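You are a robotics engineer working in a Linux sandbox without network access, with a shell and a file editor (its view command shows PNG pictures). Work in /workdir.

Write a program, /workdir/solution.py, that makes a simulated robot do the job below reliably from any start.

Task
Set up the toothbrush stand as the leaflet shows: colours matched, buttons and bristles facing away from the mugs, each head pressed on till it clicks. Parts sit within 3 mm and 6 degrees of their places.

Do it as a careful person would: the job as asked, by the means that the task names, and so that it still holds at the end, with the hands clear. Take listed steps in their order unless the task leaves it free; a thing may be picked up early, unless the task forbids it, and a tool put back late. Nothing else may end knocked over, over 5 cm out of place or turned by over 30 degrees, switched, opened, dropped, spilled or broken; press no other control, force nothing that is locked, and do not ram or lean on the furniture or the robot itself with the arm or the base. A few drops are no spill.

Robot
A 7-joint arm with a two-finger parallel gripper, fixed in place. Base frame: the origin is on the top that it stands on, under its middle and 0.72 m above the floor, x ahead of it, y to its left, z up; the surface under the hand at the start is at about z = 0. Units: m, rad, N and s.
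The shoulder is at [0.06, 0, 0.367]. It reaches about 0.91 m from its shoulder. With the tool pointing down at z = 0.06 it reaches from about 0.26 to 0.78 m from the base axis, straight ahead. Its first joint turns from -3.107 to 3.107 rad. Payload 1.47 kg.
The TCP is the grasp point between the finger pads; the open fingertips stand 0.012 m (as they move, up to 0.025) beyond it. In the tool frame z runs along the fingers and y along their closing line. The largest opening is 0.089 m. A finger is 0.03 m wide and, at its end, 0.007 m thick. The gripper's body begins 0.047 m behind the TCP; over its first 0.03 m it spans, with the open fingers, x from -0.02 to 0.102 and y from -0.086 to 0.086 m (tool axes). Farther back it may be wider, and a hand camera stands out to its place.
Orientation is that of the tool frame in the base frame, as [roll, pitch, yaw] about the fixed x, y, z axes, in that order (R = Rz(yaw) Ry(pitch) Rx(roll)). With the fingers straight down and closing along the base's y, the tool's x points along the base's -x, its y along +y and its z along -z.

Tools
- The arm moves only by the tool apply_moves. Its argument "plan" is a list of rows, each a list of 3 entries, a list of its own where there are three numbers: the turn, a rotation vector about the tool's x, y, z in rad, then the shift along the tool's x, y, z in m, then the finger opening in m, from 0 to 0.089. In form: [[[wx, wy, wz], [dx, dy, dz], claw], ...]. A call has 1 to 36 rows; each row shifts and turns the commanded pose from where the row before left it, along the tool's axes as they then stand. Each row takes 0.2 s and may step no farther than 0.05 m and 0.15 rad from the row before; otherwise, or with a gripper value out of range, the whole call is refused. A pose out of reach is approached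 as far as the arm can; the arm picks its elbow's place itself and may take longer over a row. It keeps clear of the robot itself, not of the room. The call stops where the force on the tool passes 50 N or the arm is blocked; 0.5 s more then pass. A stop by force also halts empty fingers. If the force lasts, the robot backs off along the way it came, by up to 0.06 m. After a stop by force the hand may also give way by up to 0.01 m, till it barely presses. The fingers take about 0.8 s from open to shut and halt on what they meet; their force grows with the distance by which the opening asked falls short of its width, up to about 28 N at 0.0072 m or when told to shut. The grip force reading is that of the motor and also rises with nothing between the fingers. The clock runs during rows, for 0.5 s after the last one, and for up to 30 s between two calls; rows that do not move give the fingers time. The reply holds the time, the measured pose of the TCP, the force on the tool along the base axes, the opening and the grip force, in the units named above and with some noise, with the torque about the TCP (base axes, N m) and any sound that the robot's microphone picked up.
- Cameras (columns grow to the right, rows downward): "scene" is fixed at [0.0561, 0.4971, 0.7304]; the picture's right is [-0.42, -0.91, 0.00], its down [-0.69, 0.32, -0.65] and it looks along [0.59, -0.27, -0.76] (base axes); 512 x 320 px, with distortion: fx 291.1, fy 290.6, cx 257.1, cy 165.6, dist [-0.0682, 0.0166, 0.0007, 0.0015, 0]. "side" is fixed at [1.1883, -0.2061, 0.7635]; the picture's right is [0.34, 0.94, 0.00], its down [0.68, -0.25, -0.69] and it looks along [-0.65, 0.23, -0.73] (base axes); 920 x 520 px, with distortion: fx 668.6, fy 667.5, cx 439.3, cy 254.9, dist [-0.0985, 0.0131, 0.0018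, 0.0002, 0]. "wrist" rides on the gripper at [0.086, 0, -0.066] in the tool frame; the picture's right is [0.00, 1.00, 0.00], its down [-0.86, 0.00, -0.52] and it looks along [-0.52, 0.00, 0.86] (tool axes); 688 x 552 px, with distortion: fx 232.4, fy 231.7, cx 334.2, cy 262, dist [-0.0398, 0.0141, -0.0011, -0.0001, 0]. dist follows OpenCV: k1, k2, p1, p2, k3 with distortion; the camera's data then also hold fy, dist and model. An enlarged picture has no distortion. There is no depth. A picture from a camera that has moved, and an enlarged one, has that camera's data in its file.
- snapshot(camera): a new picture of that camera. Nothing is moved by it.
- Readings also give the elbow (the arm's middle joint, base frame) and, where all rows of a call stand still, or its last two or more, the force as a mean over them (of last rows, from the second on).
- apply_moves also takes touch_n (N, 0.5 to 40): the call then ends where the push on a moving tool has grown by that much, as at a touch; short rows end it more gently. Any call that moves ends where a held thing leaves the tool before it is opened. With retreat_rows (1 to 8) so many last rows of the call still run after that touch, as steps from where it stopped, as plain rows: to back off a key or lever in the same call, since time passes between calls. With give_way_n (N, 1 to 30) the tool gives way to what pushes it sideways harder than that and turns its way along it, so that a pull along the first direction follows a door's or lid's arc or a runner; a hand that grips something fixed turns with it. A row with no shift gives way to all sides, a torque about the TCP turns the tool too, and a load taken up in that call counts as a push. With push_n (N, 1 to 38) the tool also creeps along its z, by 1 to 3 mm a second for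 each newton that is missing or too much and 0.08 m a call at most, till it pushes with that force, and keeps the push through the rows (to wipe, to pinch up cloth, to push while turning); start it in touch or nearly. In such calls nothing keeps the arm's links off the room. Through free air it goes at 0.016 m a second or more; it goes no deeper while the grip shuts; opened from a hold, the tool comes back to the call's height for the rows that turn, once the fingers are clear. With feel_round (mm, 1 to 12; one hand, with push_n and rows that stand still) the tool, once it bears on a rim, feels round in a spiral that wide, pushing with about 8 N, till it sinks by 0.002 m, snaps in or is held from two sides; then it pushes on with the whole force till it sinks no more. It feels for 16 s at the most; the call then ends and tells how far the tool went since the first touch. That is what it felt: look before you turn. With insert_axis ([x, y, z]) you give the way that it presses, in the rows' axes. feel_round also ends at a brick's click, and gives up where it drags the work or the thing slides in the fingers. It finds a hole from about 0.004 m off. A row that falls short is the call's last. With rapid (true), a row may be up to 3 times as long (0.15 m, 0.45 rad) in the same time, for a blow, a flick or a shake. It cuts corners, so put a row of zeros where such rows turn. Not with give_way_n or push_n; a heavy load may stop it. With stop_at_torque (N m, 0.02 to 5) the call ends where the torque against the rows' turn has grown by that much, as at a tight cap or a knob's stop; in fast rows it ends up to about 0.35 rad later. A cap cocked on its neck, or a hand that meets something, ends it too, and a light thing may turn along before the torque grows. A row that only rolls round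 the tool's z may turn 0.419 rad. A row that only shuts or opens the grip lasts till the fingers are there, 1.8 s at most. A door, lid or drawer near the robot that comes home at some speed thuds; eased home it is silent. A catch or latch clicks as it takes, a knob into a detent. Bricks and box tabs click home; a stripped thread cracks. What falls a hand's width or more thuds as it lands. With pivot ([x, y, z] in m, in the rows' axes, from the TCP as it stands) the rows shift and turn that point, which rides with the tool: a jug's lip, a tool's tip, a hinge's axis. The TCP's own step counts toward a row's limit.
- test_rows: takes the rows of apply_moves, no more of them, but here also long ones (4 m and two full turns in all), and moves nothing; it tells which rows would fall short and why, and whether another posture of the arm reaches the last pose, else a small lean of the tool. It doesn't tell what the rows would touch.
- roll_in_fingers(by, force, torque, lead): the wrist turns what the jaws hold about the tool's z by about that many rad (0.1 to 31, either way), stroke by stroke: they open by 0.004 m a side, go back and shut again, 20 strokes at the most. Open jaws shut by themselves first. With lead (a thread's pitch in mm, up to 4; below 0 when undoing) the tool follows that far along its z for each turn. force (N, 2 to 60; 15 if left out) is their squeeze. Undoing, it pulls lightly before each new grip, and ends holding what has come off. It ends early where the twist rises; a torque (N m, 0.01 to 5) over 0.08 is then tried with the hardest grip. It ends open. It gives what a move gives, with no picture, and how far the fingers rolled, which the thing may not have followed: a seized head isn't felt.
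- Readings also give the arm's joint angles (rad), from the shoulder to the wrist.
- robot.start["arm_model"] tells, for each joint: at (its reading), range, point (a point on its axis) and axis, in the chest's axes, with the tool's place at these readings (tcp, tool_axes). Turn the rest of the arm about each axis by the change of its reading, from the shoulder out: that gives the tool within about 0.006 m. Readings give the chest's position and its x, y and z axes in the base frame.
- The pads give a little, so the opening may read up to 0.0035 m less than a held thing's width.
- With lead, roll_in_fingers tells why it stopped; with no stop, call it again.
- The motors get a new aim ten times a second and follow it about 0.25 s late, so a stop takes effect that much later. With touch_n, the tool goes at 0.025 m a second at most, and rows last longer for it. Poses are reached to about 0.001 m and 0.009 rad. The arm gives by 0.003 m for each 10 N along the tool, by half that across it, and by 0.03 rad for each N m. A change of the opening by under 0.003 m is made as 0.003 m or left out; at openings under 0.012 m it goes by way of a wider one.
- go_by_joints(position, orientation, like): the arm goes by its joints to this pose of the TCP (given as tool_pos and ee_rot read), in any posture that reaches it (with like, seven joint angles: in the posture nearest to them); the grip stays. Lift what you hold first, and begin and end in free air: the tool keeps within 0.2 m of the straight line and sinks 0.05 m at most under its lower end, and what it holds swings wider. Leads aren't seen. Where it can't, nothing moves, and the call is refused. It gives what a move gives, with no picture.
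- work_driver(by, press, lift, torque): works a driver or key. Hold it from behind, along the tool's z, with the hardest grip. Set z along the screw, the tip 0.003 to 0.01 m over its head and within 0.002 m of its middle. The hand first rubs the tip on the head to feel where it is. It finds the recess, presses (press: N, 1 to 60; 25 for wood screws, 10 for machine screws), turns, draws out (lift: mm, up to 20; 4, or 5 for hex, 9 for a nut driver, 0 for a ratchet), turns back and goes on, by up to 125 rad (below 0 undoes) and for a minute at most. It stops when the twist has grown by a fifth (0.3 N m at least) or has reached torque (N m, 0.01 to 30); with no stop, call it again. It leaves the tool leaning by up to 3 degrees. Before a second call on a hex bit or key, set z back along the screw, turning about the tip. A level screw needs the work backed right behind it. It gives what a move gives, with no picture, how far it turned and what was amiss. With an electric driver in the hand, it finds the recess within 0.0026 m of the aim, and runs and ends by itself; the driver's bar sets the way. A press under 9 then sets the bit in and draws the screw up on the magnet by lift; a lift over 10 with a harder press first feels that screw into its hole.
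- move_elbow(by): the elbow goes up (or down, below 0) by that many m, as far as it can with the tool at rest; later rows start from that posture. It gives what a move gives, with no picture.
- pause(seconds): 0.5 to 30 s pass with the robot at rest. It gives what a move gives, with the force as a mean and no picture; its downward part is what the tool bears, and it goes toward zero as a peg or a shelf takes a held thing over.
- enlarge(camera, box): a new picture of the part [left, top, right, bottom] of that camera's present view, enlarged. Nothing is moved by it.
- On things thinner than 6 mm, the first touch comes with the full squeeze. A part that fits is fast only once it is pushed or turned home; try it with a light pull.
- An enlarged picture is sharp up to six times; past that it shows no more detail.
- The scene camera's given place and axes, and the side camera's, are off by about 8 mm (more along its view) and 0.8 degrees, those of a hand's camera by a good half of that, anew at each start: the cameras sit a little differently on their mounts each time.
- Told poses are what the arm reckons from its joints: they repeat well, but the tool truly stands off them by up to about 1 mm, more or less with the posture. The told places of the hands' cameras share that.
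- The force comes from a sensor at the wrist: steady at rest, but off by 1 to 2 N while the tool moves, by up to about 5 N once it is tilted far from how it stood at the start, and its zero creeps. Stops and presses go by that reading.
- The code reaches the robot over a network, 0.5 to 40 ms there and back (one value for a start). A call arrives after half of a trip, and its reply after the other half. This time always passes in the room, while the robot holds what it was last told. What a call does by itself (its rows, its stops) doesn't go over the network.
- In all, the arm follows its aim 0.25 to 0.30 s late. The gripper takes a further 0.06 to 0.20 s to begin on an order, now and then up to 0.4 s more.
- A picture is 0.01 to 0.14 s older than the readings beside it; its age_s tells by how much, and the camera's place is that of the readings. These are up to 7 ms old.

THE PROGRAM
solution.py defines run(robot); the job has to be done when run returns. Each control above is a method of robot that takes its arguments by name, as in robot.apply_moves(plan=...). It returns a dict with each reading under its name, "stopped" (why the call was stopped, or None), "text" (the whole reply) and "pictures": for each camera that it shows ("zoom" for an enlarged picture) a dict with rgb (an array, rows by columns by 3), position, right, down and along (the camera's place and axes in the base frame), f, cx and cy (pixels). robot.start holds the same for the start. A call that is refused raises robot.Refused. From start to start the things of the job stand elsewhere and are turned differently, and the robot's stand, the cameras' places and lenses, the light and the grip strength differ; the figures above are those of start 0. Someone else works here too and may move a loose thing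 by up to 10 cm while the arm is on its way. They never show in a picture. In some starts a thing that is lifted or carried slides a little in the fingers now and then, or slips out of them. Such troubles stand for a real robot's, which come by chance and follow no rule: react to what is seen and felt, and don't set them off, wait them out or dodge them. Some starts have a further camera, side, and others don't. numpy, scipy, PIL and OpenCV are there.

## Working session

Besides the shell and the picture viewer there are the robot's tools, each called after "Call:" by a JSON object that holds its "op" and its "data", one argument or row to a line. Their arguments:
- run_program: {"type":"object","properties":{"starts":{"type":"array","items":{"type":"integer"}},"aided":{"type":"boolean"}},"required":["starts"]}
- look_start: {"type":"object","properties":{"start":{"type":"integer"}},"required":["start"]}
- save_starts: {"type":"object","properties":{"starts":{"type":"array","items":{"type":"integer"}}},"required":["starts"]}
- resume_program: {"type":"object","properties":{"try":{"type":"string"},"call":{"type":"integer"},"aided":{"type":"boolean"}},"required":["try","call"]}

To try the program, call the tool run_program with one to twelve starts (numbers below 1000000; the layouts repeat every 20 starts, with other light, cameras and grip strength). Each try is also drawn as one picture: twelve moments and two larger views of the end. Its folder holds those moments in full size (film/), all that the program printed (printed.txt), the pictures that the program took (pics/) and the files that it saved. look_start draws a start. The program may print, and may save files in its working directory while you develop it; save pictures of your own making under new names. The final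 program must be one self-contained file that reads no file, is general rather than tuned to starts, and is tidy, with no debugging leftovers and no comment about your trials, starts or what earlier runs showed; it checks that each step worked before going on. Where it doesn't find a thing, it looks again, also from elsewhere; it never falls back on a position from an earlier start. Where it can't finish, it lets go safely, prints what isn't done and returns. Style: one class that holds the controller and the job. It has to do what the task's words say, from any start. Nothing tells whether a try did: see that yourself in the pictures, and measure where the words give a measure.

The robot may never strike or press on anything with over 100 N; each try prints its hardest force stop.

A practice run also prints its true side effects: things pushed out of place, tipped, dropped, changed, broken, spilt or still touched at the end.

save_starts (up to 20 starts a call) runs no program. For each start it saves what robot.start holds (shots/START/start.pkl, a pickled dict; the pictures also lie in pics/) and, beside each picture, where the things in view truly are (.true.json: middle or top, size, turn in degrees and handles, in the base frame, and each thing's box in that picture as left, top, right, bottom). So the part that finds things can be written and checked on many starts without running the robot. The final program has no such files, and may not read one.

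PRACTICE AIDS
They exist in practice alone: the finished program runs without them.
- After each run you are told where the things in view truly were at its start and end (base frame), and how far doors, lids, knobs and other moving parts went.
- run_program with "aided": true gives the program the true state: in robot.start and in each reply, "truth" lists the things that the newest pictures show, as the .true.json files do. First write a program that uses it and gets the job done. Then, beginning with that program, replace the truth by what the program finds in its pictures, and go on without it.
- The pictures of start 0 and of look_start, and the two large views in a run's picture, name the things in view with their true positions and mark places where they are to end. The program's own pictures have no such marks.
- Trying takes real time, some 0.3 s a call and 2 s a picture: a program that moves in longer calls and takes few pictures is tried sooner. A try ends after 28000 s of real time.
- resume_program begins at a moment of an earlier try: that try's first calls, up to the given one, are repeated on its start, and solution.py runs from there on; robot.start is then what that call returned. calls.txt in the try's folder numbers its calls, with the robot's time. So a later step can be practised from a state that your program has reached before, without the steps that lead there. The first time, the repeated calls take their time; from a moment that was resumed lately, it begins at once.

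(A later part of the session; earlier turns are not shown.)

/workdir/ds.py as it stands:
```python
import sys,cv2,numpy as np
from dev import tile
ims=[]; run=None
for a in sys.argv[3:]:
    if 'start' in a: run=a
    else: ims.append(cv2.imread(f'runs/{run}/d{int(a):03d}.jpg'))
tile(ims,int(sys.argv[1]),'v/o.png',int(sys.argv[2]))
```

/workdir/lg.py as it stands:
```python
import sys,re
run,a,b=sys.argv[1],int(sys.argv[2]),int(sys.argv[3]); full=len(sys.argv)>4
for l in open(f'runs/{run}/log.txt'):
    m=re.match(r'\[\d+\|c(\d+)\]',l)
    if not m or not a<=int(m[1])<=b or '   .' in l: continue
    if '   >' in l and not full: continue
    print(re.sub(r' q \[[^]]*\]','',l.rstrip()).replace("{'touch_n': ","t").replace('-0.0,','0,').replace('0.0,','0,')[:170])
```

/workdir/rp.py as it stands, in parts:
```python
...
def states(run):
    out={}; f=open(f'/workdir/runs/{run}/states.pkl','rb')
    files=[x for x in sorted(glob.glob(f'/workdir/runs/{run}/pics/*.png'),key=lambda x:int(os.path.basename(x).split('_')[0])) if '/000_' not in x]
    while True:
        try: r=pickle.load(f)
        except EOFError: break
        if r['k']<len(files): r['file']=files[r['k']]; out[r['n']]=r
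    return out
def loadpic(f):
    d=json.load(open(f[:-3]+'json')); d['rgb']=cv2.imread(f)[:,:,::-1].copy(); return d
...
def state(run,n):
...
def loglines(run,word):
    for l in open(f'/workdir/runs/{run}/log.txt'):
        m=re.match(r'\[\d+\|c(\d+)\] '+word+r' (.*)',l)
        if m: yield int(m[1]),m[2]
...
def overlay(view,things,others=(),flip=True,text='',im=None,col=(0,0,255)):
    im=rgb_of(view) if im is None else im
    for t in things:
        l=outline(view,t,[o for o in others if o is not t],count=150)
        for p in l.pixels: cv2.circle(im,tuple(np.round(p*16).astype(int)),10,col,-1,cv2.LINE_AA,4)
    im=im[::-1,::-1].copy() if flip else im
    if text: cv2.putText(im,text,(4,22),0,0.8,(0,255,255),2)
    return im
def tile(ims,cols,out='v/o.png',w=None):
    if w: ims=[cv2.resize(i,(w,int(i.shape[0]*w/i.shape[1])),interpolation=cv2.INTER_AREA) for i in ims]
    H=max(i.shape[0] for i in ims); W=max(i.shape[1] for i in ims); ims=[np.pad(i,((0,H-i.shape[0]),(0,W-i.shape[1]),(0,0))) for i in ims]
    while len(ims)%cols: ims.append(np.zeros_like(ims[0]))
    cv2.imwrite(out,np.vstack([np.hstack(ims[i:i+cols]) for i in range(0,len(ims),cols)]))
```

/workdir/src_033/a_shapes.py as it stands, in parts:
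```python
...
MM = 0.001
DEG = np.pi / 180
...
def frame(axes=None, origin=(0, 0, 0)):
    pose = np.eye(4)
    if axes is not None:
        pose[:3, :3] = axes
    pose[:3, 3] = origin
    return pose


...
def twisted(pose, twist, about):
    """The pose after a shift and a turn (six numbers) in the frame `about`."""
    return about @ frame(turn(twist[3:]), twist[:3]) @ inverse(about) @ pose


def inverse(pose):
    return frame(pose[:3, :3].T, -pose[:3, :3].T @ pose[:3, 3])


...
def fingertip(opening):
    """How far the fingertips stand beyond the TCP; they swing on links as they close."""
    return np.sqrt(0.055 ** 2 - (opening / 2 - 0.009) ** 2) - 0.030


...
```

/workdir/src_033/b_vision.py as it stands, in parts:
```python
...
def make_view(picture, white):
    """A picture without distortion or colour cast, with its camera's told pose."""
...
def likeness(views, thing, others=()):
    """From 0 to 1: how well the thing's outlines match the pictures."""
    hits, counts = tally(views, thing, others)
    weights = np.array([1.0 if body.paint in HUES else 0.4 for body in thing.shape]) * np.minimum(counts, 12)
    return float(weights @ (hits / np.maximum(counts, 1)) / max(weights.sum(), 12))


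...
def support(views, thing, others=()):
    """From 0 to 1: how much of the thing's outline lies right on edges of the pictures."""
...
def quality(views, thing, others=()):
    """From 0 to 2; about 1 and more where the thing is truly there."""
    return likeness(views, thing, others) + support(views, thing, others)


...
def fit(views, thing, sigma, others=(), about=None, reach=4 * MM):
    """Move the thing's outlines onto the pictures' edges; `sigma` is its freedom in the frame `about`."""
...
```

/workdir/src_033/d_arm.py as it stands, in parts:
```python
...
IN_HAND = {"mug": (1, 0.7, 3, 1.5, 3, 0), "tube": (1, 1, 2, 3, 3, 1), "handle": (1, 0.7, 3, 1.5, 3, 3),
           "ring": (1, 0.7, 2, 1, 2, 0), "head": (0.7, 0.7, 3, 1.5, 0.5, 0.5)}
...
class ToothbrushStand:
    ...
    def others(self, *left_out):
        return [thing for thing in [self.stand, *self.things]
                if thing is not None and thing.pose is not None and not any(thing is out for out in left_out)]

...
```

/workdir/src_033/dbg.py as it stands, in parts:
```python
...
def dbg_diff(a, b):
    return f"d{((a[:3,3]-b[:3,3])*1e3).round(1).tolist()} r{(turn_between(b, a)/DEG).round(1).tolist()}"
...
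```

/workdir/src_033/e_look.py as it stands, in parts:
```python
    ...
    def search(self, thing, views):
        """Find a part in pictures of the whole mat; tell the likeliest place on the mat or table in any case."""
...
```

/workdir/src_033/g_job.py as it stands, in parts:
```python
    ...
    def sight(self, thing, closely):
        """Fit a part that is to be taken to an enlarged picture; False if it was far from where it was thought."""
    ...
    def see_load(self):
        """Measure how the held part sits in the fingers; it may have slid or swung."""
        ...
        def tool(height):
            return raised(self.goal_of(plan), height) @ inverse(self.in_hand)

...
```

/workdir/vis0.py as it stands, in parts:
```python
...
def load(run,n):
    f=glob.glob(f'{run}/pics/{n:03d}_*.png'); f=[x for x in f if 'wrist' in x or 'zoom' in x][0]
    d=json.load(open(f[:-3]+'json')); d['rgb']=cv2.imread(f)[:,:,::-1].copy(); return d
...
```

```bash
cd /workdir && cat > t46.py <<'E'
from rp import *
def rescore(run,n,level):
    j,v=state(run,n); w=j.white*level
    v2=make_view(loadpic(states(run)[n]['file']),w); v2.pose=v.pose; v2.hand=v.hand; v2.n=n
    j.look=lambda at=None: v2; j.close_up=lambda t: v2
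    t=j.held; t.pose=j.tool@j.in_hand
    try: j.see_load()
    except Setback: pass
    o=j.others(t)
    return likeness([v2],t,o),support([v2],t,o),v2,t,o
if __name__=='__main__':
    run='034_start803'; ims=[]
    for n,l in loglines(run,'load head'):
        r=[rescore(run,n,x) for x in (1,0.82,0.68)]
        print(n,l[:9],*['| %.2f %.2f'%x[:2] for x in r])
        if float(l.split()[1])<0.74 and len(ims)<8:
            for k in (0,2):
                _,_,v,t,o=r[k]; ims+=[overlay(v,[t],o,text=str(n)),(v.masks['white'][::-1,::-1,None]*np.ones(3)*255).astype(np.uint8)]
    tile(ims,4,'v/o.png',480)
E
timeout 500 python t46.py
```

```text
314 1.02 1.02 | 0.42 0.60 | 0.62 0.64 | 0.68 0.67
316 1.02 1.02 | 0.49 0.53 | 0.54 0.56 | 0.63 0.59
319 1.04 1.04 | 0.48 0.55 | 0.48 0.59 | 0.52 0.63
328 1.02 1.02 | 0.46 0.56 | 0.51 0.60 | 0.53 0.62
371 0.51 0.51 | 0.11 0.11 | 0.23 0.12 | 0.48 0.46
373 0.72 0.72 | 0.33 0.39 | 0.35 0.41 | 0.46 0.51
376 0.73 0.73 | 0.33 0.41 | 0.35 0.38 | 0.40 0.39
379 0.7 0.7 ( | 0.24 0.34 | 0.37 0.38 | 0.40 0.40
382 0.67 0.67 | 0.30 0.39 | 0.36 0.39 | 0.45 0.41
386 0.75 0.75 | 0.36 0.38 | 0.43 0.41 | 0.48 0.42
389 0.75 0.75 | 0.32 0.43 | 0.36 0.44 | 0.43 0.46
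399 0.71 0.71 | 0.33 0.38 | 0.40 0.55 | 0.51 0.56
450 1.47 1.47 | 0.77 0.70 | 0.80 0.73 | 0.79 0.73
452 1.49 1.49 | 0.73 0.76 | 0.75 0.78 | 0.76 0.78
455 1.55 1.55 | 0.78 0.77 | 0.81 0.77 | 0.81 0.78
466 1.56 1.56 | 0.80 0.77 | 0.82 0.77 | 0.82 0.77
520 0.79 0.79 | 0.20 0.58 | 0.27 0.61 | 0.30 0.62
522 0.74 0.74 | 0.16 0.58 | 0.27 0.61 | 0.38 0.64
525 1.0 1.0 ( | 0.36 0.64 | 0.38 0.66 | 0.41 0.68
534 0.85 0.85 | 0.24 0.61 | 0.32 0.65 | 0.37 0.67
```

View /workdir/v/o.png

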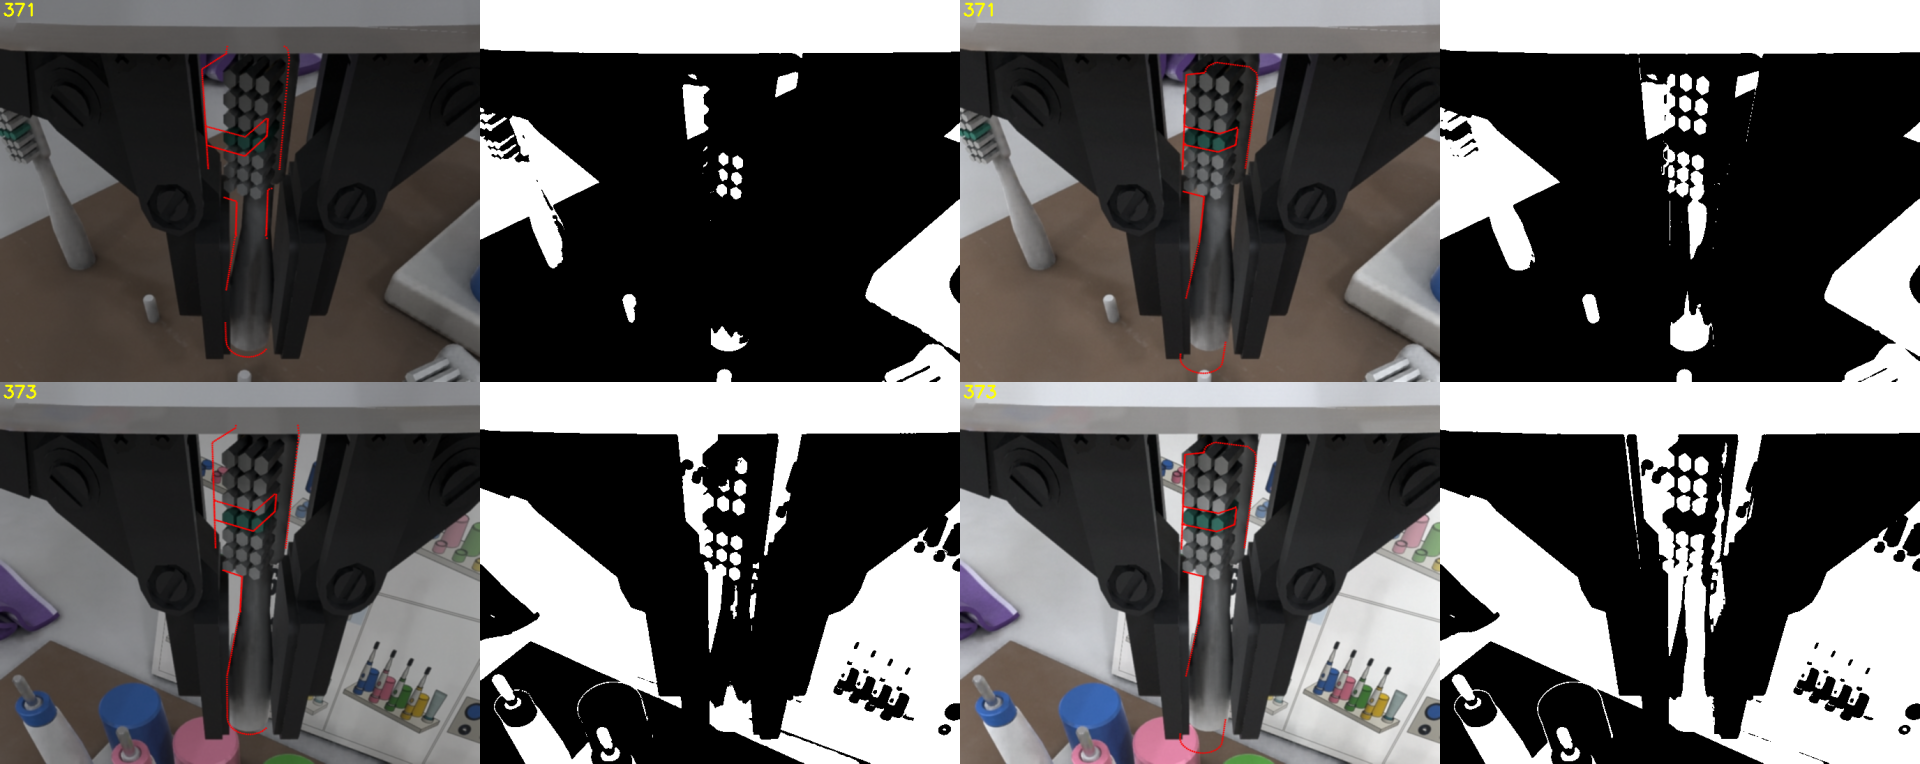

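```bash
cd /workdir && python lg.py 034_start803 360 402 | grep -v stroke | cut -c1-170; cat > t47.py <<'E'
from t46 import *
run='034_start803'; ims=[]
for n in (371,373):
  for level in (1,0.75):
    j,v=state(run,n); v2=make_view(loadpic(states(run)[n]['file']),j.white*level); v2.pose=v.pose; v2.hand=v.hand
    t=j.held; known=j.tool@j.in_hand; o=j.others(t); about=j.tool@frame(None,(0,0,fingertip(j.opening)-8*MM)); res=[]
    sigma=np.array(IN_HAND['head'])*[MM,MM,MM,DEG,DEG,DEG]
    for x,z,sw in product((-6,-3,0,3,6),(-3,0,3,6),(-8,-4,0,4,8)):
        t.pose=twisted(known,np.array([x*MM,0,z*MM,0,sw*DEG,0]),about); s=fit([v2],t,sigma,o,about,reach=2*MM); res.append((s,x,z,sw,t.pose))
    res.sort(key=lambda r:-r[0])
    for r in res[:3]: print(n,level,round(r[0],2),r[1:4],dbg_diff(inverse(j.tool)@r[4],j.in_hand))
    t.pose=res[0][4]; ims.append(overlay(v2,[t],o,text=f'{n} {level}'))
tile(ims,4,'v/o.png',480)
E
timeout 500 python t47.py
```

```text
[639|c360] placed head [1.59, 1.55, 1.51] 1.59 (328.0,-304.5,157.1) yaw 89.2 tilt 0.3 d[-0.9, 0.1, 0.0] r[-0.3, -0.2, -1.0]
[639|c360] RESULT head yellow
[639|c360] PLAN head green 0.1 lean -0.0 heading 120 (327.5,-375.2,156.4) yaw 90.2 tilt 0.2
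[652|c364] sight head 1.45 (439.1,-568.1,8.0) yaw 105.1 tilt 0.0 d[-1.4, 1.8, -0.0] r[0, 0, -3.9]
[659|c367] sight head 0.99 (441.1,-565.9,8.0) yaw 105.1 tilt 0.0 d[2.0, 2.2, -0.0] r[0, 0, 0.0]
[664|c371] load head 0.51 0.51 (439.7,-565.8,42.4) yaw 105.0 tilt 0.2 change d[0, 0, 0.0] r[0, 0, 0.0]
[670|c373] load head 0.72 0.72 (327.1,-375.3,221.8) yaw 90.4 tilt 0.6 change d[-0.5, -0.5, -0.5] r[-0.9, -0.2, -0.0]
[675|c375] seat green handle 1.56 (326.9,-375.2,25.0) yaw 90.6 tilt 0.1 change d[0.1, 0.2, -1.0] r[-0.1, 0, 0.1]
[675|c376] load head 0.73 0.73 (326.0,-375.4,181.1) yaw 90.0 tilt 0.7 change d[-1.1, -0.1, 0.5] r[0, -0.3, -0.0]
[680|c378] entry d[0.9, -0.8, 1.1] r[0, 0.1, -0.2]
[680|c378] down d[0.9, -0.8, 20.1] r[0, 0.1, -0.2]
[680|c379] load head 0.7 0.7 (327.8,-375.8,177.1) yaw 90.0 tilt 0.2 change d[0, 0, 0.0] r[0, 0, -0.0]
[684|c381] seat green handle 1.5 (327.1,-375.2,24.9) yaw 90.7 tilt 0.1 change d[0.2, 0.2, -1.1] r[-0.1, 0, 0.1]
[684|c382] load head 0.67 0.67 (326.8,-375.1,181.3) yaw 90.0 tilt 0.2 change d[0, 0, 0.0] r[0, 0, 0.0]
[689|c384] entry d[1.0, -0.2, 0.8] r[-0.4, -0.3, -0.2]
[691|c385] down d[1.2, -0.6, 19.9] r[-0.3, -0.2, -0.2]
[691|c386] load head 0.75 0.75 (328.2,-376.9,176.3) yaw 90.2 tilt 2.3 change d[-0.8, 0.9, 0.5] r[-1.8, -0.1, -0.2]
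[694|c388] seat green handle 1.55 (327.1,-375.3,25.0) yaw 90.8 tilt 0.1 change d[0.2, 0.2, -1.0] r[-0.1, 0, 0.1]
[694|c389] load head 0.75 0.75 (325.5,-373.5,181.8) yaw 90.2 tilt 1.8 change d[-0.5, -0.7, 0.1] r[1.6, 0.2, -0.0]
[699|c391] entry d[-0.1, 0.5, -0.7] r[-0.1, -0.3, 0.3]
[702|c392] down d[1.1, -0.2, 13.6] r[-0.1, -0.4, -0.3]
[708|c399] load head 0.71 0.71 (328.5,-374.7,162.9) yaw 90.6 tilt 1.4 change d[0.1, 0.7, 0.6] r[-1.5, 0.1, -0.1]
[714|c402] placed head [1.55, 1.54, 1.49] 1.55 (326.2,-375.6,160.1) yaw 97.3 tilt 0.4 d[-1.0, -0.6, 3.1] r[0.2, -0.4, 7.1]
371 1 0.66 (-3, 0, 0) d[-3.3, -0.4, 0.9] r[-1.4, -0.1, 0.0]
371 1 0.64 (-6, 3, 0) d[-5.2, -0.1, 2.9] r[-1.8, 0.2, 0.2]
371 1 0.58 (0, -3, -4) d[-1.6, -1.3, -2.7] r[-0.0, -3.9, 0.0]
371 0.75 0.81 (-6, 3, 0) d[-5.0, -0.1, 2.5] r[-1.9, 0.1, 0.1]
371 0.75 0.79 (-3, 0, 0) d[-3.3, -0.4, 0.9] r[-1.5, -0.1, 0.0]
371 0.75 0.68 (-6, 0, -4) d[-7.1, -1.0, 0.0] r[-0.9, -3.9, 0.0]
373 1 0.86 (-6, 3, 0) d[-5.1, 0.2, 2.9] r[-2.0, 0.4, -0.0]
373 1 0.73 (0, 3, 4) d[1.1, 0.6, 2.6] r[-2.1, 4.1, -0.1]
373 1 0.72 (0, 0, 0) d[-0.5, -0.5, -0.5] r[-0.9, -0.2, -0.0]
373 0.75 0.91 (-6, 3, 0) d[-5.1, 0.2, 2.8] r[-2.0, 0.3, -0.0]
373 0.75 0.82 (0, 3, 4) d[1.2, 0.5, 2.6] r[-2.0, 4.0, -0.1]
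373 0.75 0.78 (3, 3, 8) d[5.4, 0.8, 2.8] r[-2.4, 8.0, -0.2]
```

View /workdir/v/o.png

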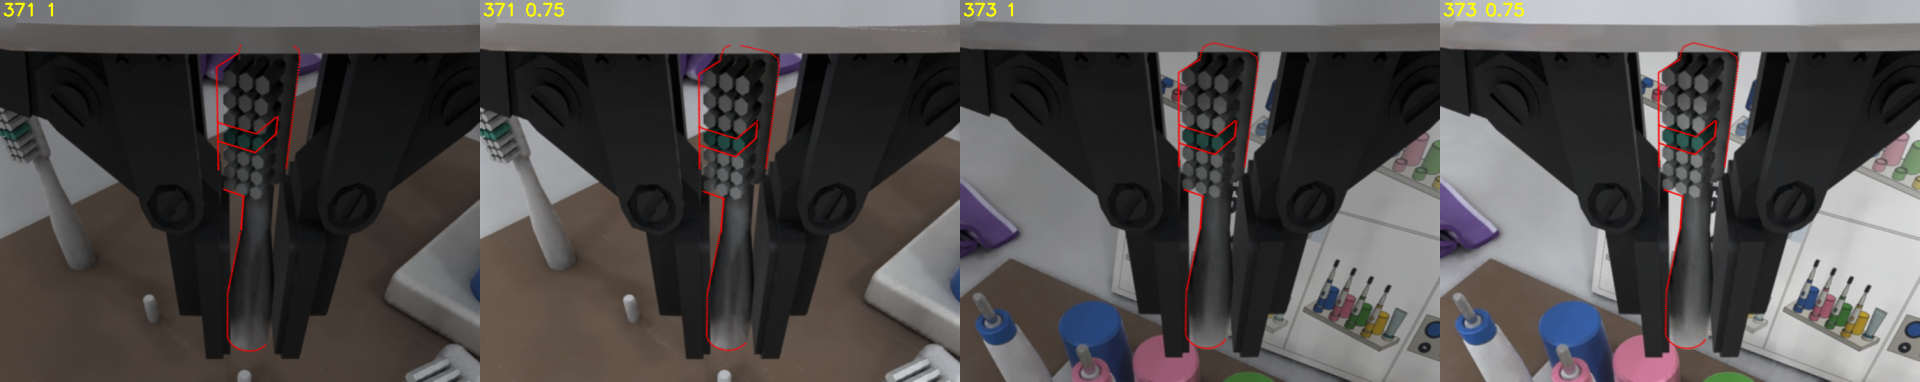

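```bash
cd /workdir && cat > t48.py <<'E'
from rp import *
L=pickle.load(open('layouts.pkl','rb'))
LEV=(1,0.85,0.72,0.6)
def mk(run,n,level):
    j,v=state(run,n); v2=make_view(loadpic(states(run)[n]['file']),j.white*level); v2.pose=v.pose; v2.hand=v.hand; v2.n=n
    j.look=lambda at=None: v2; j.close_up=lambda t: v2
    return j,v2
for run in sys.argv[1:]:
    pins=np.array([p[:2,3] for k,c,p in L[int(run.split('start')[1])%20][1] if k=='head'])
    S=[]; prev=-9
    for n,l in loglines(run,'sight head'):
        pos=np.array(re.search(r'\(([^)]*)\)',l)[1].split(','),float)*MM
        closely=n-prev<5; prev=n
        if abs(pos[2]-0.008)>1e-4 or np.linalg.norm(pins-pos[:2],axis=1).min()>0.01: continue
        row=[]
        for level in LEV:
            j,v=mk(run,n,level); t=min((t for t in j.things if t.kind=='head' and t.pose is not None),key=lambda t:np.linalg.norm(t.pose[:3,3]-pos))
            try: j.sight(t,closely)
            except Setback: row+=[0,9]; continue
            row+=[quality([v],t,j.others(t)),np.linalg.norm(pins-t.pose[:2,3],axis=1).min()*1e3]
        S.append([closely]+row)
    S=np.array(S); Lo=[]
    for n,l in list(loglines(run,'load head'))[::2]:
        row=[]
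        for level in LEV:
            j,v=mk(run,n,level); t=j.held
            try: j.see_load()
            except Setback: pass
            row.append(quality([v],t,j.others(t)))
        Lo.append(row)
    print(run,'hover',S[S[:,0]==0,1:].mean(0).round(2),'\n   close',S[S[:,0]==1,1:].mean(0).round(2),'worst',S[S[:,0]==1,2::2].max(0).round(1),'\n   load',np.mean(Lo,0).round(2),np.min(Lo,0).round(2),flush=True)
E
export OMP_NUM_THREADS=1 OPENBLAS_NUM_THREADS=1; (timeout 400 python t48.py 034_start803 025_start510 032_start709 028_start614 032_start703 > d1.txt 2>&1 &); timeout 400 python t48.py 028_start615 032_start716 028_start610 032_start708 032_start718 > d2.txt 2>&1; sleep 10; cat d1.txt d2.txt
```

```text
034_start803 hover [1.41 1.44 1.42 1.44 1.42 1.43 1.43 1.43] 
   close [1.06 2.18 1.17 2.17 1.23 2.16 1.28 2.17] worst [4.1 4.1 4.1 4.2] 
   load [0.93 0.98 1.1  1.14] [0.22 0.32 0.8  0.85]
028_start615 hover [1.58 1.45 1.59 1.45 1.6  1.45 1.6  1.45] 
   close [1.37 1.38 1.47 1.38 1.57 1.37 1.61 1.36] worst [1.8 1.7 1.8 1.8] 
   load [1.31 1.37 1.42 1.42] [1.16 1.24 1.26 1.28]
032_start716 hover [1.56 4.17 1.56 4.17 1.57 4.17 1.58 4.17] 
   close [1.43 4.63 1.49 4.61 1.53 4.61 1.54 4.68] worst [4.8 4.8 4.8 4.9] 
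   load [1.27 1.32 1.34 1.34] [0.96 1.04 1.13 1.13]
028_start610 hover [1.64 1.   1.64 1.   1.65 1.   1.65 0.99] 
   close [1.24 0.78 1.39 0.79 1.48 0.79 1.53 0.8 ] worst [0.9 0.9 0.9 0.9] 
   load [1.15 1.24 1.29 1.33] [0.94 1.06 1.17 1.19]
032_start708 hover [1.6  0.64 1.6  0.64 1.6  0.64 1.61 0.65] 
   close [1.4  1.2  1.45 1.18 1.48 1.18 1.5  1.15] worst [1.8 1.8 1.8 1.8] 
   load [1.18 1.25 1.27 1.28] [0.95 1.07 1.08 1.08]
032_start718 hover [1.57 0.68 1.57 0.68 1.58 0.68 1.57 0.68] 
   close [1.28 0.91 1.36 0.91 1.45 0.91 1.49 0.9 ] worst [1.2 1.2 1.2 1.2] 
   load [1.17 1.19 1.22 1.24] [0.83 0.89 0.97 1.02]
```

```bash
cd /workdir && cat d1.txt | tail -12; python lg.py 034_start803 361 371 f | cut -c1-190; grep "sight head" runs/034_start803/log.txt | cut -c1-140; python ds.py 4 480 034_start803 364 367 $(grep "sight head" runs/034_start803/log.txt | sed -E 's/.*\|c([0-9]+)\].*/\1/' | sed -n '2p;$p')
```

```text
034_start803 hover [1.41 1.44 1.42 1.44 1.42 1.43 1.43 1.43] 
   close [1.06 2.18 1.17 2.17 1.23 2.16 1.28 2.17] worst [4.1 4.1 4.1 4.2] 
   load [0.93 0.98 1.1  1.14] [0.22 0.32 0.8  0.85]
[652|c361]   > 24  [0.4401, -0.5699, 0.1305] F [-1.1, -0.2, -0.3] w 0.03 0.1
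[652|c363]   > 2  [0.4411, -0.5699, 0.1307] F [-1.3, 0.2, -0.7] w 0.03 0.1
[652|c364] sight head 1.45 (439.1,-568.1,8.0) yaw 105.1 tilt 0.0 d[-1.4, 1.8, -0.0] r[0, 0, -3.9]
[654|c365]   > 2  [0.4386, -0.5678, 0.1294] F [-1.3, -0.5, -0.5] w 0.03 0.2
[659|c366]   > 23 t5} [0.4387, -0.568, 0.0436] F [-1.1, -0.7, -0.2] w 0.03 0.2
[659|c367] sight head 0.99 (441.1,-565.9,8.0) yaw 105.1 tilt 0.0 d[2.0, 2.2, -0.0] r[0, 0, 0.0]
[660|c368]   > 3  [0.4412, -0.5656, 0.043] F [-1.4, -0.6, -0.4] w 0.03 0.0
[662|c369]   > 3  [0.4421, -0.5661, 0.0438] F [0.7, -1.8, 0.0] w 0.0135 28.2
[664|c370]   > 7  [0.4408, -0.5661, 0.0782] F [-1.3, -0.2, -0.6] w 0.0135 27.8
[664|c371] load head 0.51 0.51 (439.7,-565.8,42.4) yaw 105.0 tilt 0.2 change d[0, 0, 0.0] r[0, 0, 0.0]
[555|c307] sight head 1.43 (440.4,-630.6,8.0) yaw 75.8 tilt 0.0 d[-0.3, -0.6, -0.0] r[0.0, 0.0, -4.2]
[562|c310] sight head 1.23 (441.8,-632.2,8.0) yaw 75.8 tilt 0.0 d[1.4, -1.6, -0.0] r[0.0, -0.0, -0.0]
[605|c334] sight head 1.07 (328.8,-305.2,163.0) yaw 87.1 tilt 0.5 d[0.2, 0.1, -0.1] r[-0.1, 0.1, -0.0]
[652|c364] sight head 1.45 (439.1,-568.1,8.0) yaw 105.1 tilt 0.0 d[-1.4, 1.8, -0.0] r[-0.0, 0.0, -3.9]
[659|c367] sight head 0.99 (441.1,-565.9,8.0) yaw 105.1 tilt 0.0 d[2.0, 2.2, -0.0] r[0.0, 0.0, 0.0]
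[721|c405] sight head 0.96 (326.0,-375.5,161.0) yaw 97.3 tilt 1.3 d[-0.2, 0.1, 0.9] r[0.6, -0.7, 0.0]
[774|c443] sight head 1.31 (439.6,-690.5,8.0) yaw 110.4 tilt 0.0 d[-1.1, -0.4, -0.0] r[-0.0, 0.0, -5.3]
[781|c446] sight head 1.54 (440.6,-690.7,8.0) yaw 110.4 tilt 0.0 d[1.0, -0.3, -0.0] r[-0.0, 0.0, -0.0]
[818|c472] sight head 1.35 (327.9,-516.5,163.4) yaw 92.8 tilt 0.5 d[0.5, -0.3, 0.1] r[-0.0, 0.2, 0.0]
[873|c514] sight head 1.45 (440.9,-511.3,8.0) yaw 72.7 tilt 0.0 d[0.7, -1.5, -0.0] r[-0.0, 0.0, -3.9]
[879|c517] sight head 0.44 (440.7,-511.0,8.0) yaw 72.7 tilt 0.0 d[-0.1, 0.3, -0.0] r[0.0, -0.0, -0.0]
```

View /workdir/v/o.png

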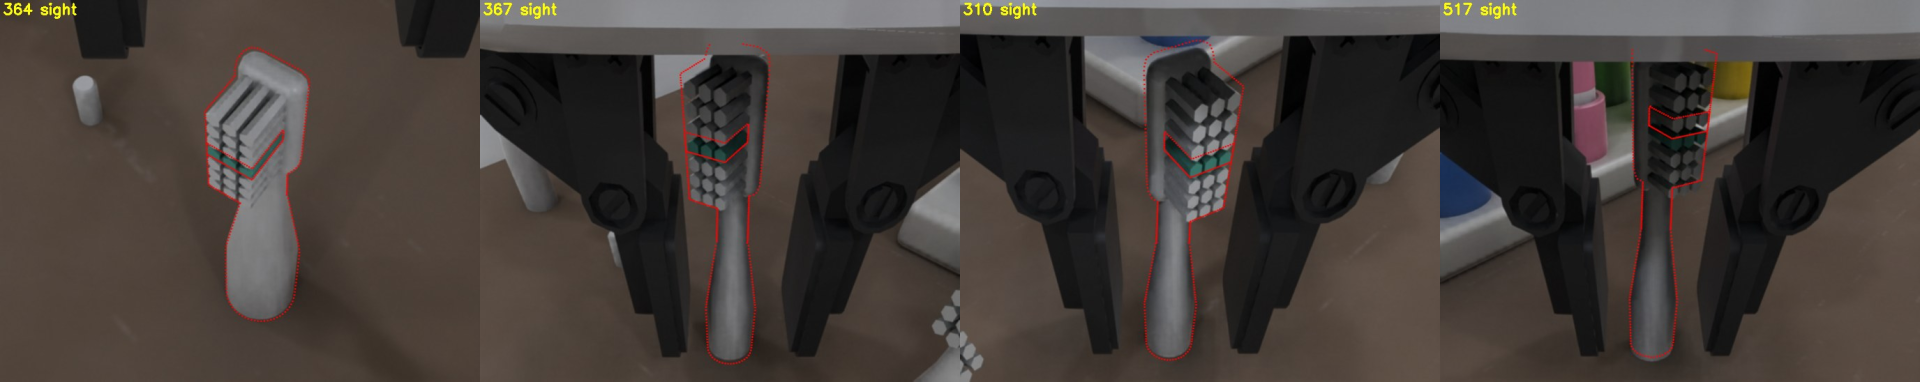

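```bash
cd /workdir && ls && cmp solution.py final_033.py && wc -l src/*.py && cat build.py
```

```text
build.py
cal0.npy
cal_fixf.npy
cal_freef,sp.npy
cal_freef.npy
chk.py
d1.txt
d2.txt
dev.py
dry.py
ds.py
e1.py
e2.py
e3.py
ed.py
ev.py
final_033.py
h.txt
hl.py
hs.py
hstat.py
hstat2.py
layouts.pkl
lg.py
lib0.py
m_parts.py
m_rect.py
m_stand.py
mklay.py
mont.py
pics
rp.py
runs
sb.py
sheet.py
shots
solution.py
sr.py
src
src_011
src_015
src_016
src_017pre
src_025
src_028
src_030
src_032
src_033
start0
stats.py
sv.py
t1.py
t10.py
t11.py
t12.py
t13.py
t14.py
t15.py
t16.py
t17.py
t18.py
t19.py
t2.py
t20.py
t21.py
t22.py
t23.py
t24.py
t25.py
t3.py
t30.py
t31.py
t32.py
t33.py
t34.py
t35.py
t36.py
t37.py
t38.py
t39.py
t4.py
t40.py
t41.py
t42.py
t43.py
t44.py
t45.py
t46.py
t47.py
t48.py
t5.py
t6.py
t7.py
t8.py
t9.py
v
vis0.py
x_a.py
x_drop.py
x_env.py
x_resume.py
x_survey.py
   273 src/a_shapes.py
   227 src/b_vision.py
   183 src/c_search.py
   329 src/d_arm.py
    43 src/dbg.py
   247 src/e_look.py
   209 src/f_plan.py
   399 src/g_job.py
     3 src/z_run.py
  1913 total
import sys,glob
final='final' in sys.argv
s=''.join(open(f).read() for f in sorted(glob.glob('/workdir/src/[a-z]_*.py')))
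if final: s=''.join(l for l in s.splitlines(True) if '#DBG' not in l)
else:
    s+=open('/workdir/src/dbg.py').read()
    for a in sys.argv[1:]: s+='\n'+open(a).read()
open('/workdir/solution.py','w').write(s)
compile(s,'solution.py','exec')
```

```bash
cd /workdir && cat src/e_look.py
```

```text
    # Looking

    def look(self, at=None):
        """A picture of the hand camera; with `at`, enlarged round these points."""
        if at is None:
            picture = self.robot.snapshot(camera="wrist")["pictures"]["wrist"]
        else:
            self.lens.pose = self.tool @ self.mount @ self.correction
            pixels = np.clip(project(self.lens, at), 0, self.lens.size)
            half = np.clip((np.ptp(pixels, axis=0) / 2 + 12) / self.lens.size, 1 / 12, 0.5).max() * self.lens.size
            middle = np.clip((pixels.min(0) + pixels.max(0)) / 2, half, self.lens.size - half)
            box = np.r_[middle - half, middle + half].astype(int).tolist()
            picture = self.robot.enlarge(camera="wrist", box=box)["pictures"]["zoom"]
        view = make_view(picture, self.white)
        view.pose, self.mount = view.told @ self.correction, inverse(self.tool) @ view.told
        view.hand = [SimpleNamespace(pose=self.tool, shape=hand_shape(round(self.opening, 3)))]
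        dbg_view(self, view)  #DBG
        return view

    def close_up(self, thing):
        return self.look(carry(thing.pose, skin_of(thing.kind, thing.colour) * [1.3, 1.3, 1]))

    def viewpoint(self, target, wrist_turn, lean, distance):
        """The tool pose from which the camera looks at the target."""
        tool = frame(pointing(self.azimuth(frame(None, target)) + np.pi - wrist_turn, lean))
        camera = tool @ self.mount
        return shifted(tool, target - distance * camera[:3, 2] - camera[:3, 3])

    def locate_stand(self):
        """Find the stand roughly, from the first pictures or else by looking round."""
        guesses = [find_stand(make_view(picture, white_of(picture["rgb"])), self.mat + PLATE)
                   for picture in self.robot.start["pictures"].values()]
        targets = [pose[:3, 3] for score, pose, _ in sorted(guesses, key=lambda guess: -guess[0]) if score > 0.7]
        targets += [self.pivots[0] * [1, 1, 0] + turn(UP * angle * DEG) @ [0.45, 0, 0] for angle in (0, 45, -45)]
        for target in targets:
            goal = self.viewpoint(target, 0, -0.2, 0.45)
            if np.isfinite(self.postures([goal])[2][0]):
                self.unfold(goal)
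                view = self.look()
                score, pose, order = find_stand(view, self.mat + PLATE)
                if score > 0.85:
                    self.stand = self.stand or new_thing("stand", order)
                    self.move_stand(pose)
                    return view
        raise RuntimeError("the stand was not found")

    def move_stand(self, pose):
        """Note a new pose of the stand; what is seated on it goes along."""
        for thing in self.seated():
            thing.pose = pose @ inverse(self.surveyed) @ thing.pose
        self.stand.pose = self.surveyed = pose

    def calibrate(self, views):
        """Fit the stand's pose and the camera's true place on the hand to several pictures together."""
        first, correction, drift = self.stand.pose, self.correction, np.zeros(12)
        camera = np.full(6, 1e-6) if self.things else np.repeat([5 * MM, DEG], 3)
        sigma = np.r_[20 * MM, 20 * MM, 1e-5, 1e-6, 1e-6, 5 * DEG, camera]
        for reach in np.array([13, 10, 7, 5, 3, 2, 1.5, 1.5]) * MM:
            parts = []
            for view in views:
                line = outline(view, self.stand, self.seated())
                if len(line.pixels):
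                    span = max(2.5, reach * view.focal[0] / depth_in(view, line.points).mean())
                    rates = np.c_[pixel_rates(view, line, self.stand.pose), -pixel_rates(view, line, view.pose)]
                    parts.append((rates, *find_edges(view, line, span), np.full(len(rates), max(1.0, span / 3))))
            if not parts:
                break
            drift += solve_edges(*map(np.concatenate, zip(*parts)), drift, sigma)
            self.move_stand(twisted(first, drift[:6], first))
            self.correction = correction @ frame(turn(drift[9:]), drift[6:9])
            for view in views:
                view.pose = view.told @ self.correction
        dbg('cal', (drift[6:9] / MM).round(2), (drift[9:] / DEG).round(2), show(self.stand.pose), likeness(views, self.stand, self.seated()))  #DBG

    def tour(self):
        """Pictures of the whole mat from several sides, and enlarged ones of the stand."""
        self.grip, wide, close = OPEN, [], []
        for spot, wrist_turn, lean, distance in (((0.02, 0.02), 1.5, 0, 0.35), ((-0.17, -0.06), 0.5, -0.3, 0.36),
                                                 ((0, 0.02), 0, -0.4, 0.33), ((0, 0.02), -0.9, 0.15, 0.35),
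                                                 ((0, 0.02), -1.7, -0.1, 0.34), ((0.18, -0.05), -0.3, 0, 0.36)):
            goal = self.viewpoint(carry(self.stand.pose, (*spot, 0)), wrist_turn, lean, distance)
            goal = raised(goal, max(0, 0.26 - goal[2, 3]))
            if self.route(goal):
                self.travel(goal)
                wide.append(self.look())
                if abs(spot[0]) < 0.1:
                    close.append(self.look(np.vstack([skin(thing) for thing in [self.stand, *self.seated()]])))
        if len(close) < 2:
            raise RuntimeError("the hand can't get round the stand")
        return wide, close

    def look_round(self):
        """A tour after which the stand's pose agrees with the pictures; if it doesn't, the stand is looked for."""
        for lost in (self.stand is None, True):
            first = [self.locate_stand()] if lost else []
            self.stand.pose = self.surveyed
            wide, close = self.tour()
            dbg('stand', likeness(close, self.stand, self.seated()))  #DBG
            if lost or likeness(close, self.stand, self.seated()) < 0.7:
                self.calibrate(close)
            if likeness(close, self.stand, self.seated()) > (0.5 if self.things else 0.7):
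                for view in first + wide:
                    view.pose = view.told @ self.correction
                return first + wide, close
        raise RuntimeError("the pictures of the stand don't agree")

    def survey(self):
        """Find the stand, the camera's true place, the parts and what else stands near."""
        wide, _ = self.look_round()
        self.things = [new_thing(kind, colour) for kind in ("mug", "handle", "ring") for colour in self.stand.colour]
        self.things += [new_thing("tube", None)] + [new_thing("head", None) for _ in ROW]
        for thing in self.things:
            self.search(thing, wide)
        points = np.vstack([triangulate(a, b) for a, b in zip(wide, wide[1:])])
        pins = [thing.pose[:3, 3] + UP * z * MM for thing in self.others() if thing.kind == "head" for z in (5, 15)]
        self.clutter = np.vstack([self.without_parts(points), *pins])
        self.floor = self.floor_between(np.array([thing.pose[:2, 3] for thing in self.others()]))

    def floor_between(self, places):
        """Points of the mat that lie between these places."""
        grid = np.mgrid[-1:1:0.015, -1:1:0.015].reshape(2, -1).T
        edges = ConvexHull(places, qhull_options="QJ").equations
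        grid = grid[(grid @ edges[:, :2].T + edges[:, 2]).max(1) < -0.01]
        return np.c_[grid, np.full(len(grid), self.mat)]

    def without_parts(self, points):
        """Those of the points that lie close together, above the table and on none of the parts, and the leaflet."""
        points = points[(points[:, 2] > 0.04) & (np.linalg.norm(points - self.stand.pose[:3, 3], axis=1) < 0.7)
                        & (np.linalg.norm((points - self.pivots[0])[:, :2], axis=1) > 0.17)]
        known = np.vstack([skin(thing)[::5] for thing in self.others()])
        points = points[cKDTree(known).query(points)[0] > 0.03]
        points = points[cKDTree(points).query_ball_point(points, 0.03, return_length=True) > 3]
        return np.vstack([points, sheet_through(points)])

    def look_over(self):
        """Look at everything again: check that each part is where it was, and find those that are not."""
        wide, close = self.look_round()
        for thing in self.others(self.stand):
            self.confirm(thing, close if thing.seat else wide)
        hints = self.find_lost(wide)
        for spot in [*hints[:2], *carry(self.stand.pose, OUTSKIRTS)]:
            if self.lost():
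                self.find_lost(self.circle(spot, 0.33))
        for thing in self.lost():
            thing.tries += 4

    def lost(self):
        return [thing for thing in self.things if thing.pose is None and thing.tries < TRIES]

    def find_lost(self, views):
        """Search these pictures for the lost parts; for those still missing, tell where to look more closely."""
        hints = []
        for thing in self.lost() if len(views) > 1 else ():
            hint = self.search(thing, views)
            if thing.pose is not None and self.freedom(thing) is FALLEN:
                self.study(thing)
            if thing.pose is None and hint is not None:
                hints.append(hint)
        return hints

    def confirm(self, thing, views):
        """Check a part against pictures of the whole mat; a finished one must still face the right way."""
        before, others, sigma = thing.pose, self.others(thing), SEATED * [1, 1, 1, 0.3, 0.3, 1]
        if thing.done:
            score = fit_freely(views, thing, sigma, others)
        else:
            score = fit(views, thing, sigma * [1, 1, 1, 1, 1, 0], others, reach=2 * MM)
        dbg('still there', thing.name, round(score, 2), dbg_diff(thing.pose, before))  #DBG
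        if score < 0.7 or np.linalg.norm(thing.pose[:3, 3] - before[:3, 3]) > 3 * MM:
            self.forget(thing)
        elif thing.done and abs(self.misturn(thing)) > ASKEW:
            heads = [other for other in self.seated() if (other.kind, other.seat) == ("head", thing.seat)]
            (heads or [thing])[0].done = False
        else:
            thing.pose = before

    def forget(self, thing, mistaken=False):
        if mistaken:
            self.mistaken.append((thing.kind, thing.pose[:3, 3]))
        thing.pose, thing.seat, thing.done = None, None, False

    def freedom(self, thing):
        if thing.seat:
            return SEATED
        return STANDING if tilt_of(thing.pose) < 1e-3 and abs(thing.pose[2, 3] - self.mat) < 1e-4 else FALLEN

    def settle(self, thing):
        """A part that is about upright on the mat stands on it."""
        if not thing.seat and tilt_of(thing.pose) < 6 * DEG and abs(thing.pose[2, 3] - self.mat) < 4.5 * MM:
            thing.pose = upright(*thing.pose[:2, 3], self.mat, yaw_of(thing.pose))

    def guesses(self, thing, views):
        """Groups of poses, each with its seat, that a lost part may have: on the mat, in a seat, or fallen."""
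        paints = {"head": ("white",), "mug": ()}.get(thing.kind, HUES)
        views = [unexplained(view, self.others(thing), paints) for view in views]
        grid = carry(self.stand.pose, np.mgrid[-0.6:0.6:2.5 * MM, -0.4:0.4:2.5 * MM, :1].reshape(3, -1).T) * [1, 1, 0]
        marks = grid + UP * (self.mat + probes_of(thing)[0][2])
        yield [(pose, None) for pose in guesses_for(views, thing, marks, [UP], 3)]
        yield [(pose, seat) for seat in self.seats(thing, ready=False)
               for pose in poses_in_seat(thing.kind, self.seat_pose(thing.kind, seat))]
        marks = np.vstack([grid[k % 2::2] + UP * z for k, z in enumerate(np.arange(5, 75, 4) * MM)])
        yield [(pose, None) for pose in guesses_for(views, thing, marks, ANY_AXIS, 6)]

    def search(self, thing, views):
        """Find a part in pictures of the whole mat; tell the likeliest place on the mat or table in any case."""
        others, found = self.others(thing), [(0, None, None)]
        for group in self.guesses(thing, views):
            for thing.pose, thing.seat in group:
                score = fit_freely(views, thing, self.freedom(thing), others)
                self.settle(thing)
                score += 0.15 * (self.freedom(thing) is not FALLEN)
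                score -= 0.3 * sum(kind == thing.kind and np.linalg.norm(place - thing.pose[:3, 3]) < 0.01
                                   for kind, place in self.mistaken)
                dbg2('   cand', thing.name, thing.seat, round(score, 2), show(thing.pose))  #DBG
                found.append((score, thing.pose, thing.seat))
            found.sort(key=lambda entry: -entry[0])
            thing.seat = None
            if found[0][0] > 1.05:
                break
        thing.pose, thing.seat = found[0][1:] if found[0][0] > 0.75 else (None, None)
        dbg('search', thing.name, thing.seat, round(found[0][0], 2), show(thing.pose))  #DBG
        return next((pose[:3, 3] * [1, 1, 0] for score, pose, seat in found if score > 0.3 and not seat), None)

    def circle(self, target, distance, thing=None):
        """Pictures of a place from several sides; with a thing, enlarged round it."""
        views = []
        for side in (-1.9, -0.6, 0.6, 1.9):
            for wrist_turn, lean in product((side, side + 0.6 * np.sign(side)), (0, -0.5, 0.5)):
                if path := self.route(self.viewpoint(target, wrist_turn, lean, distance)):
                    self.follow(path)
                    views.append(self.close_up(thing) if thing else self.look())
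                    break
        return views

    def study(self, thing):
        """Fit a fallen part to enlarged pictures from several sides, also lying flat and either way round."""
        views, others, found = self.circle(skin(thing).mean(0), 0.24, thing), self.others(thing), []
        if not views:
            return
        for thing.pose in (thing.pose, tipped(thing, 90 * DEG), tipped(thing, -90 * DEG)):
            found.append((fit_freely(views, thing, FALLEN, others), thing.pose))
        score, thing.pose = max(found, key=lambda entry: entry[0])
        self.settle(thing)
        dbg('study', thing.name, round(score, 2), show(thing.pose), 'lowest', lowest(thing.shape, thing.pose)); [dbg_draw(view, [thing], others, 'study') for view in views]  #DBG
        if score < 0.6:
            self.forget(thing, mistaken=True)
```

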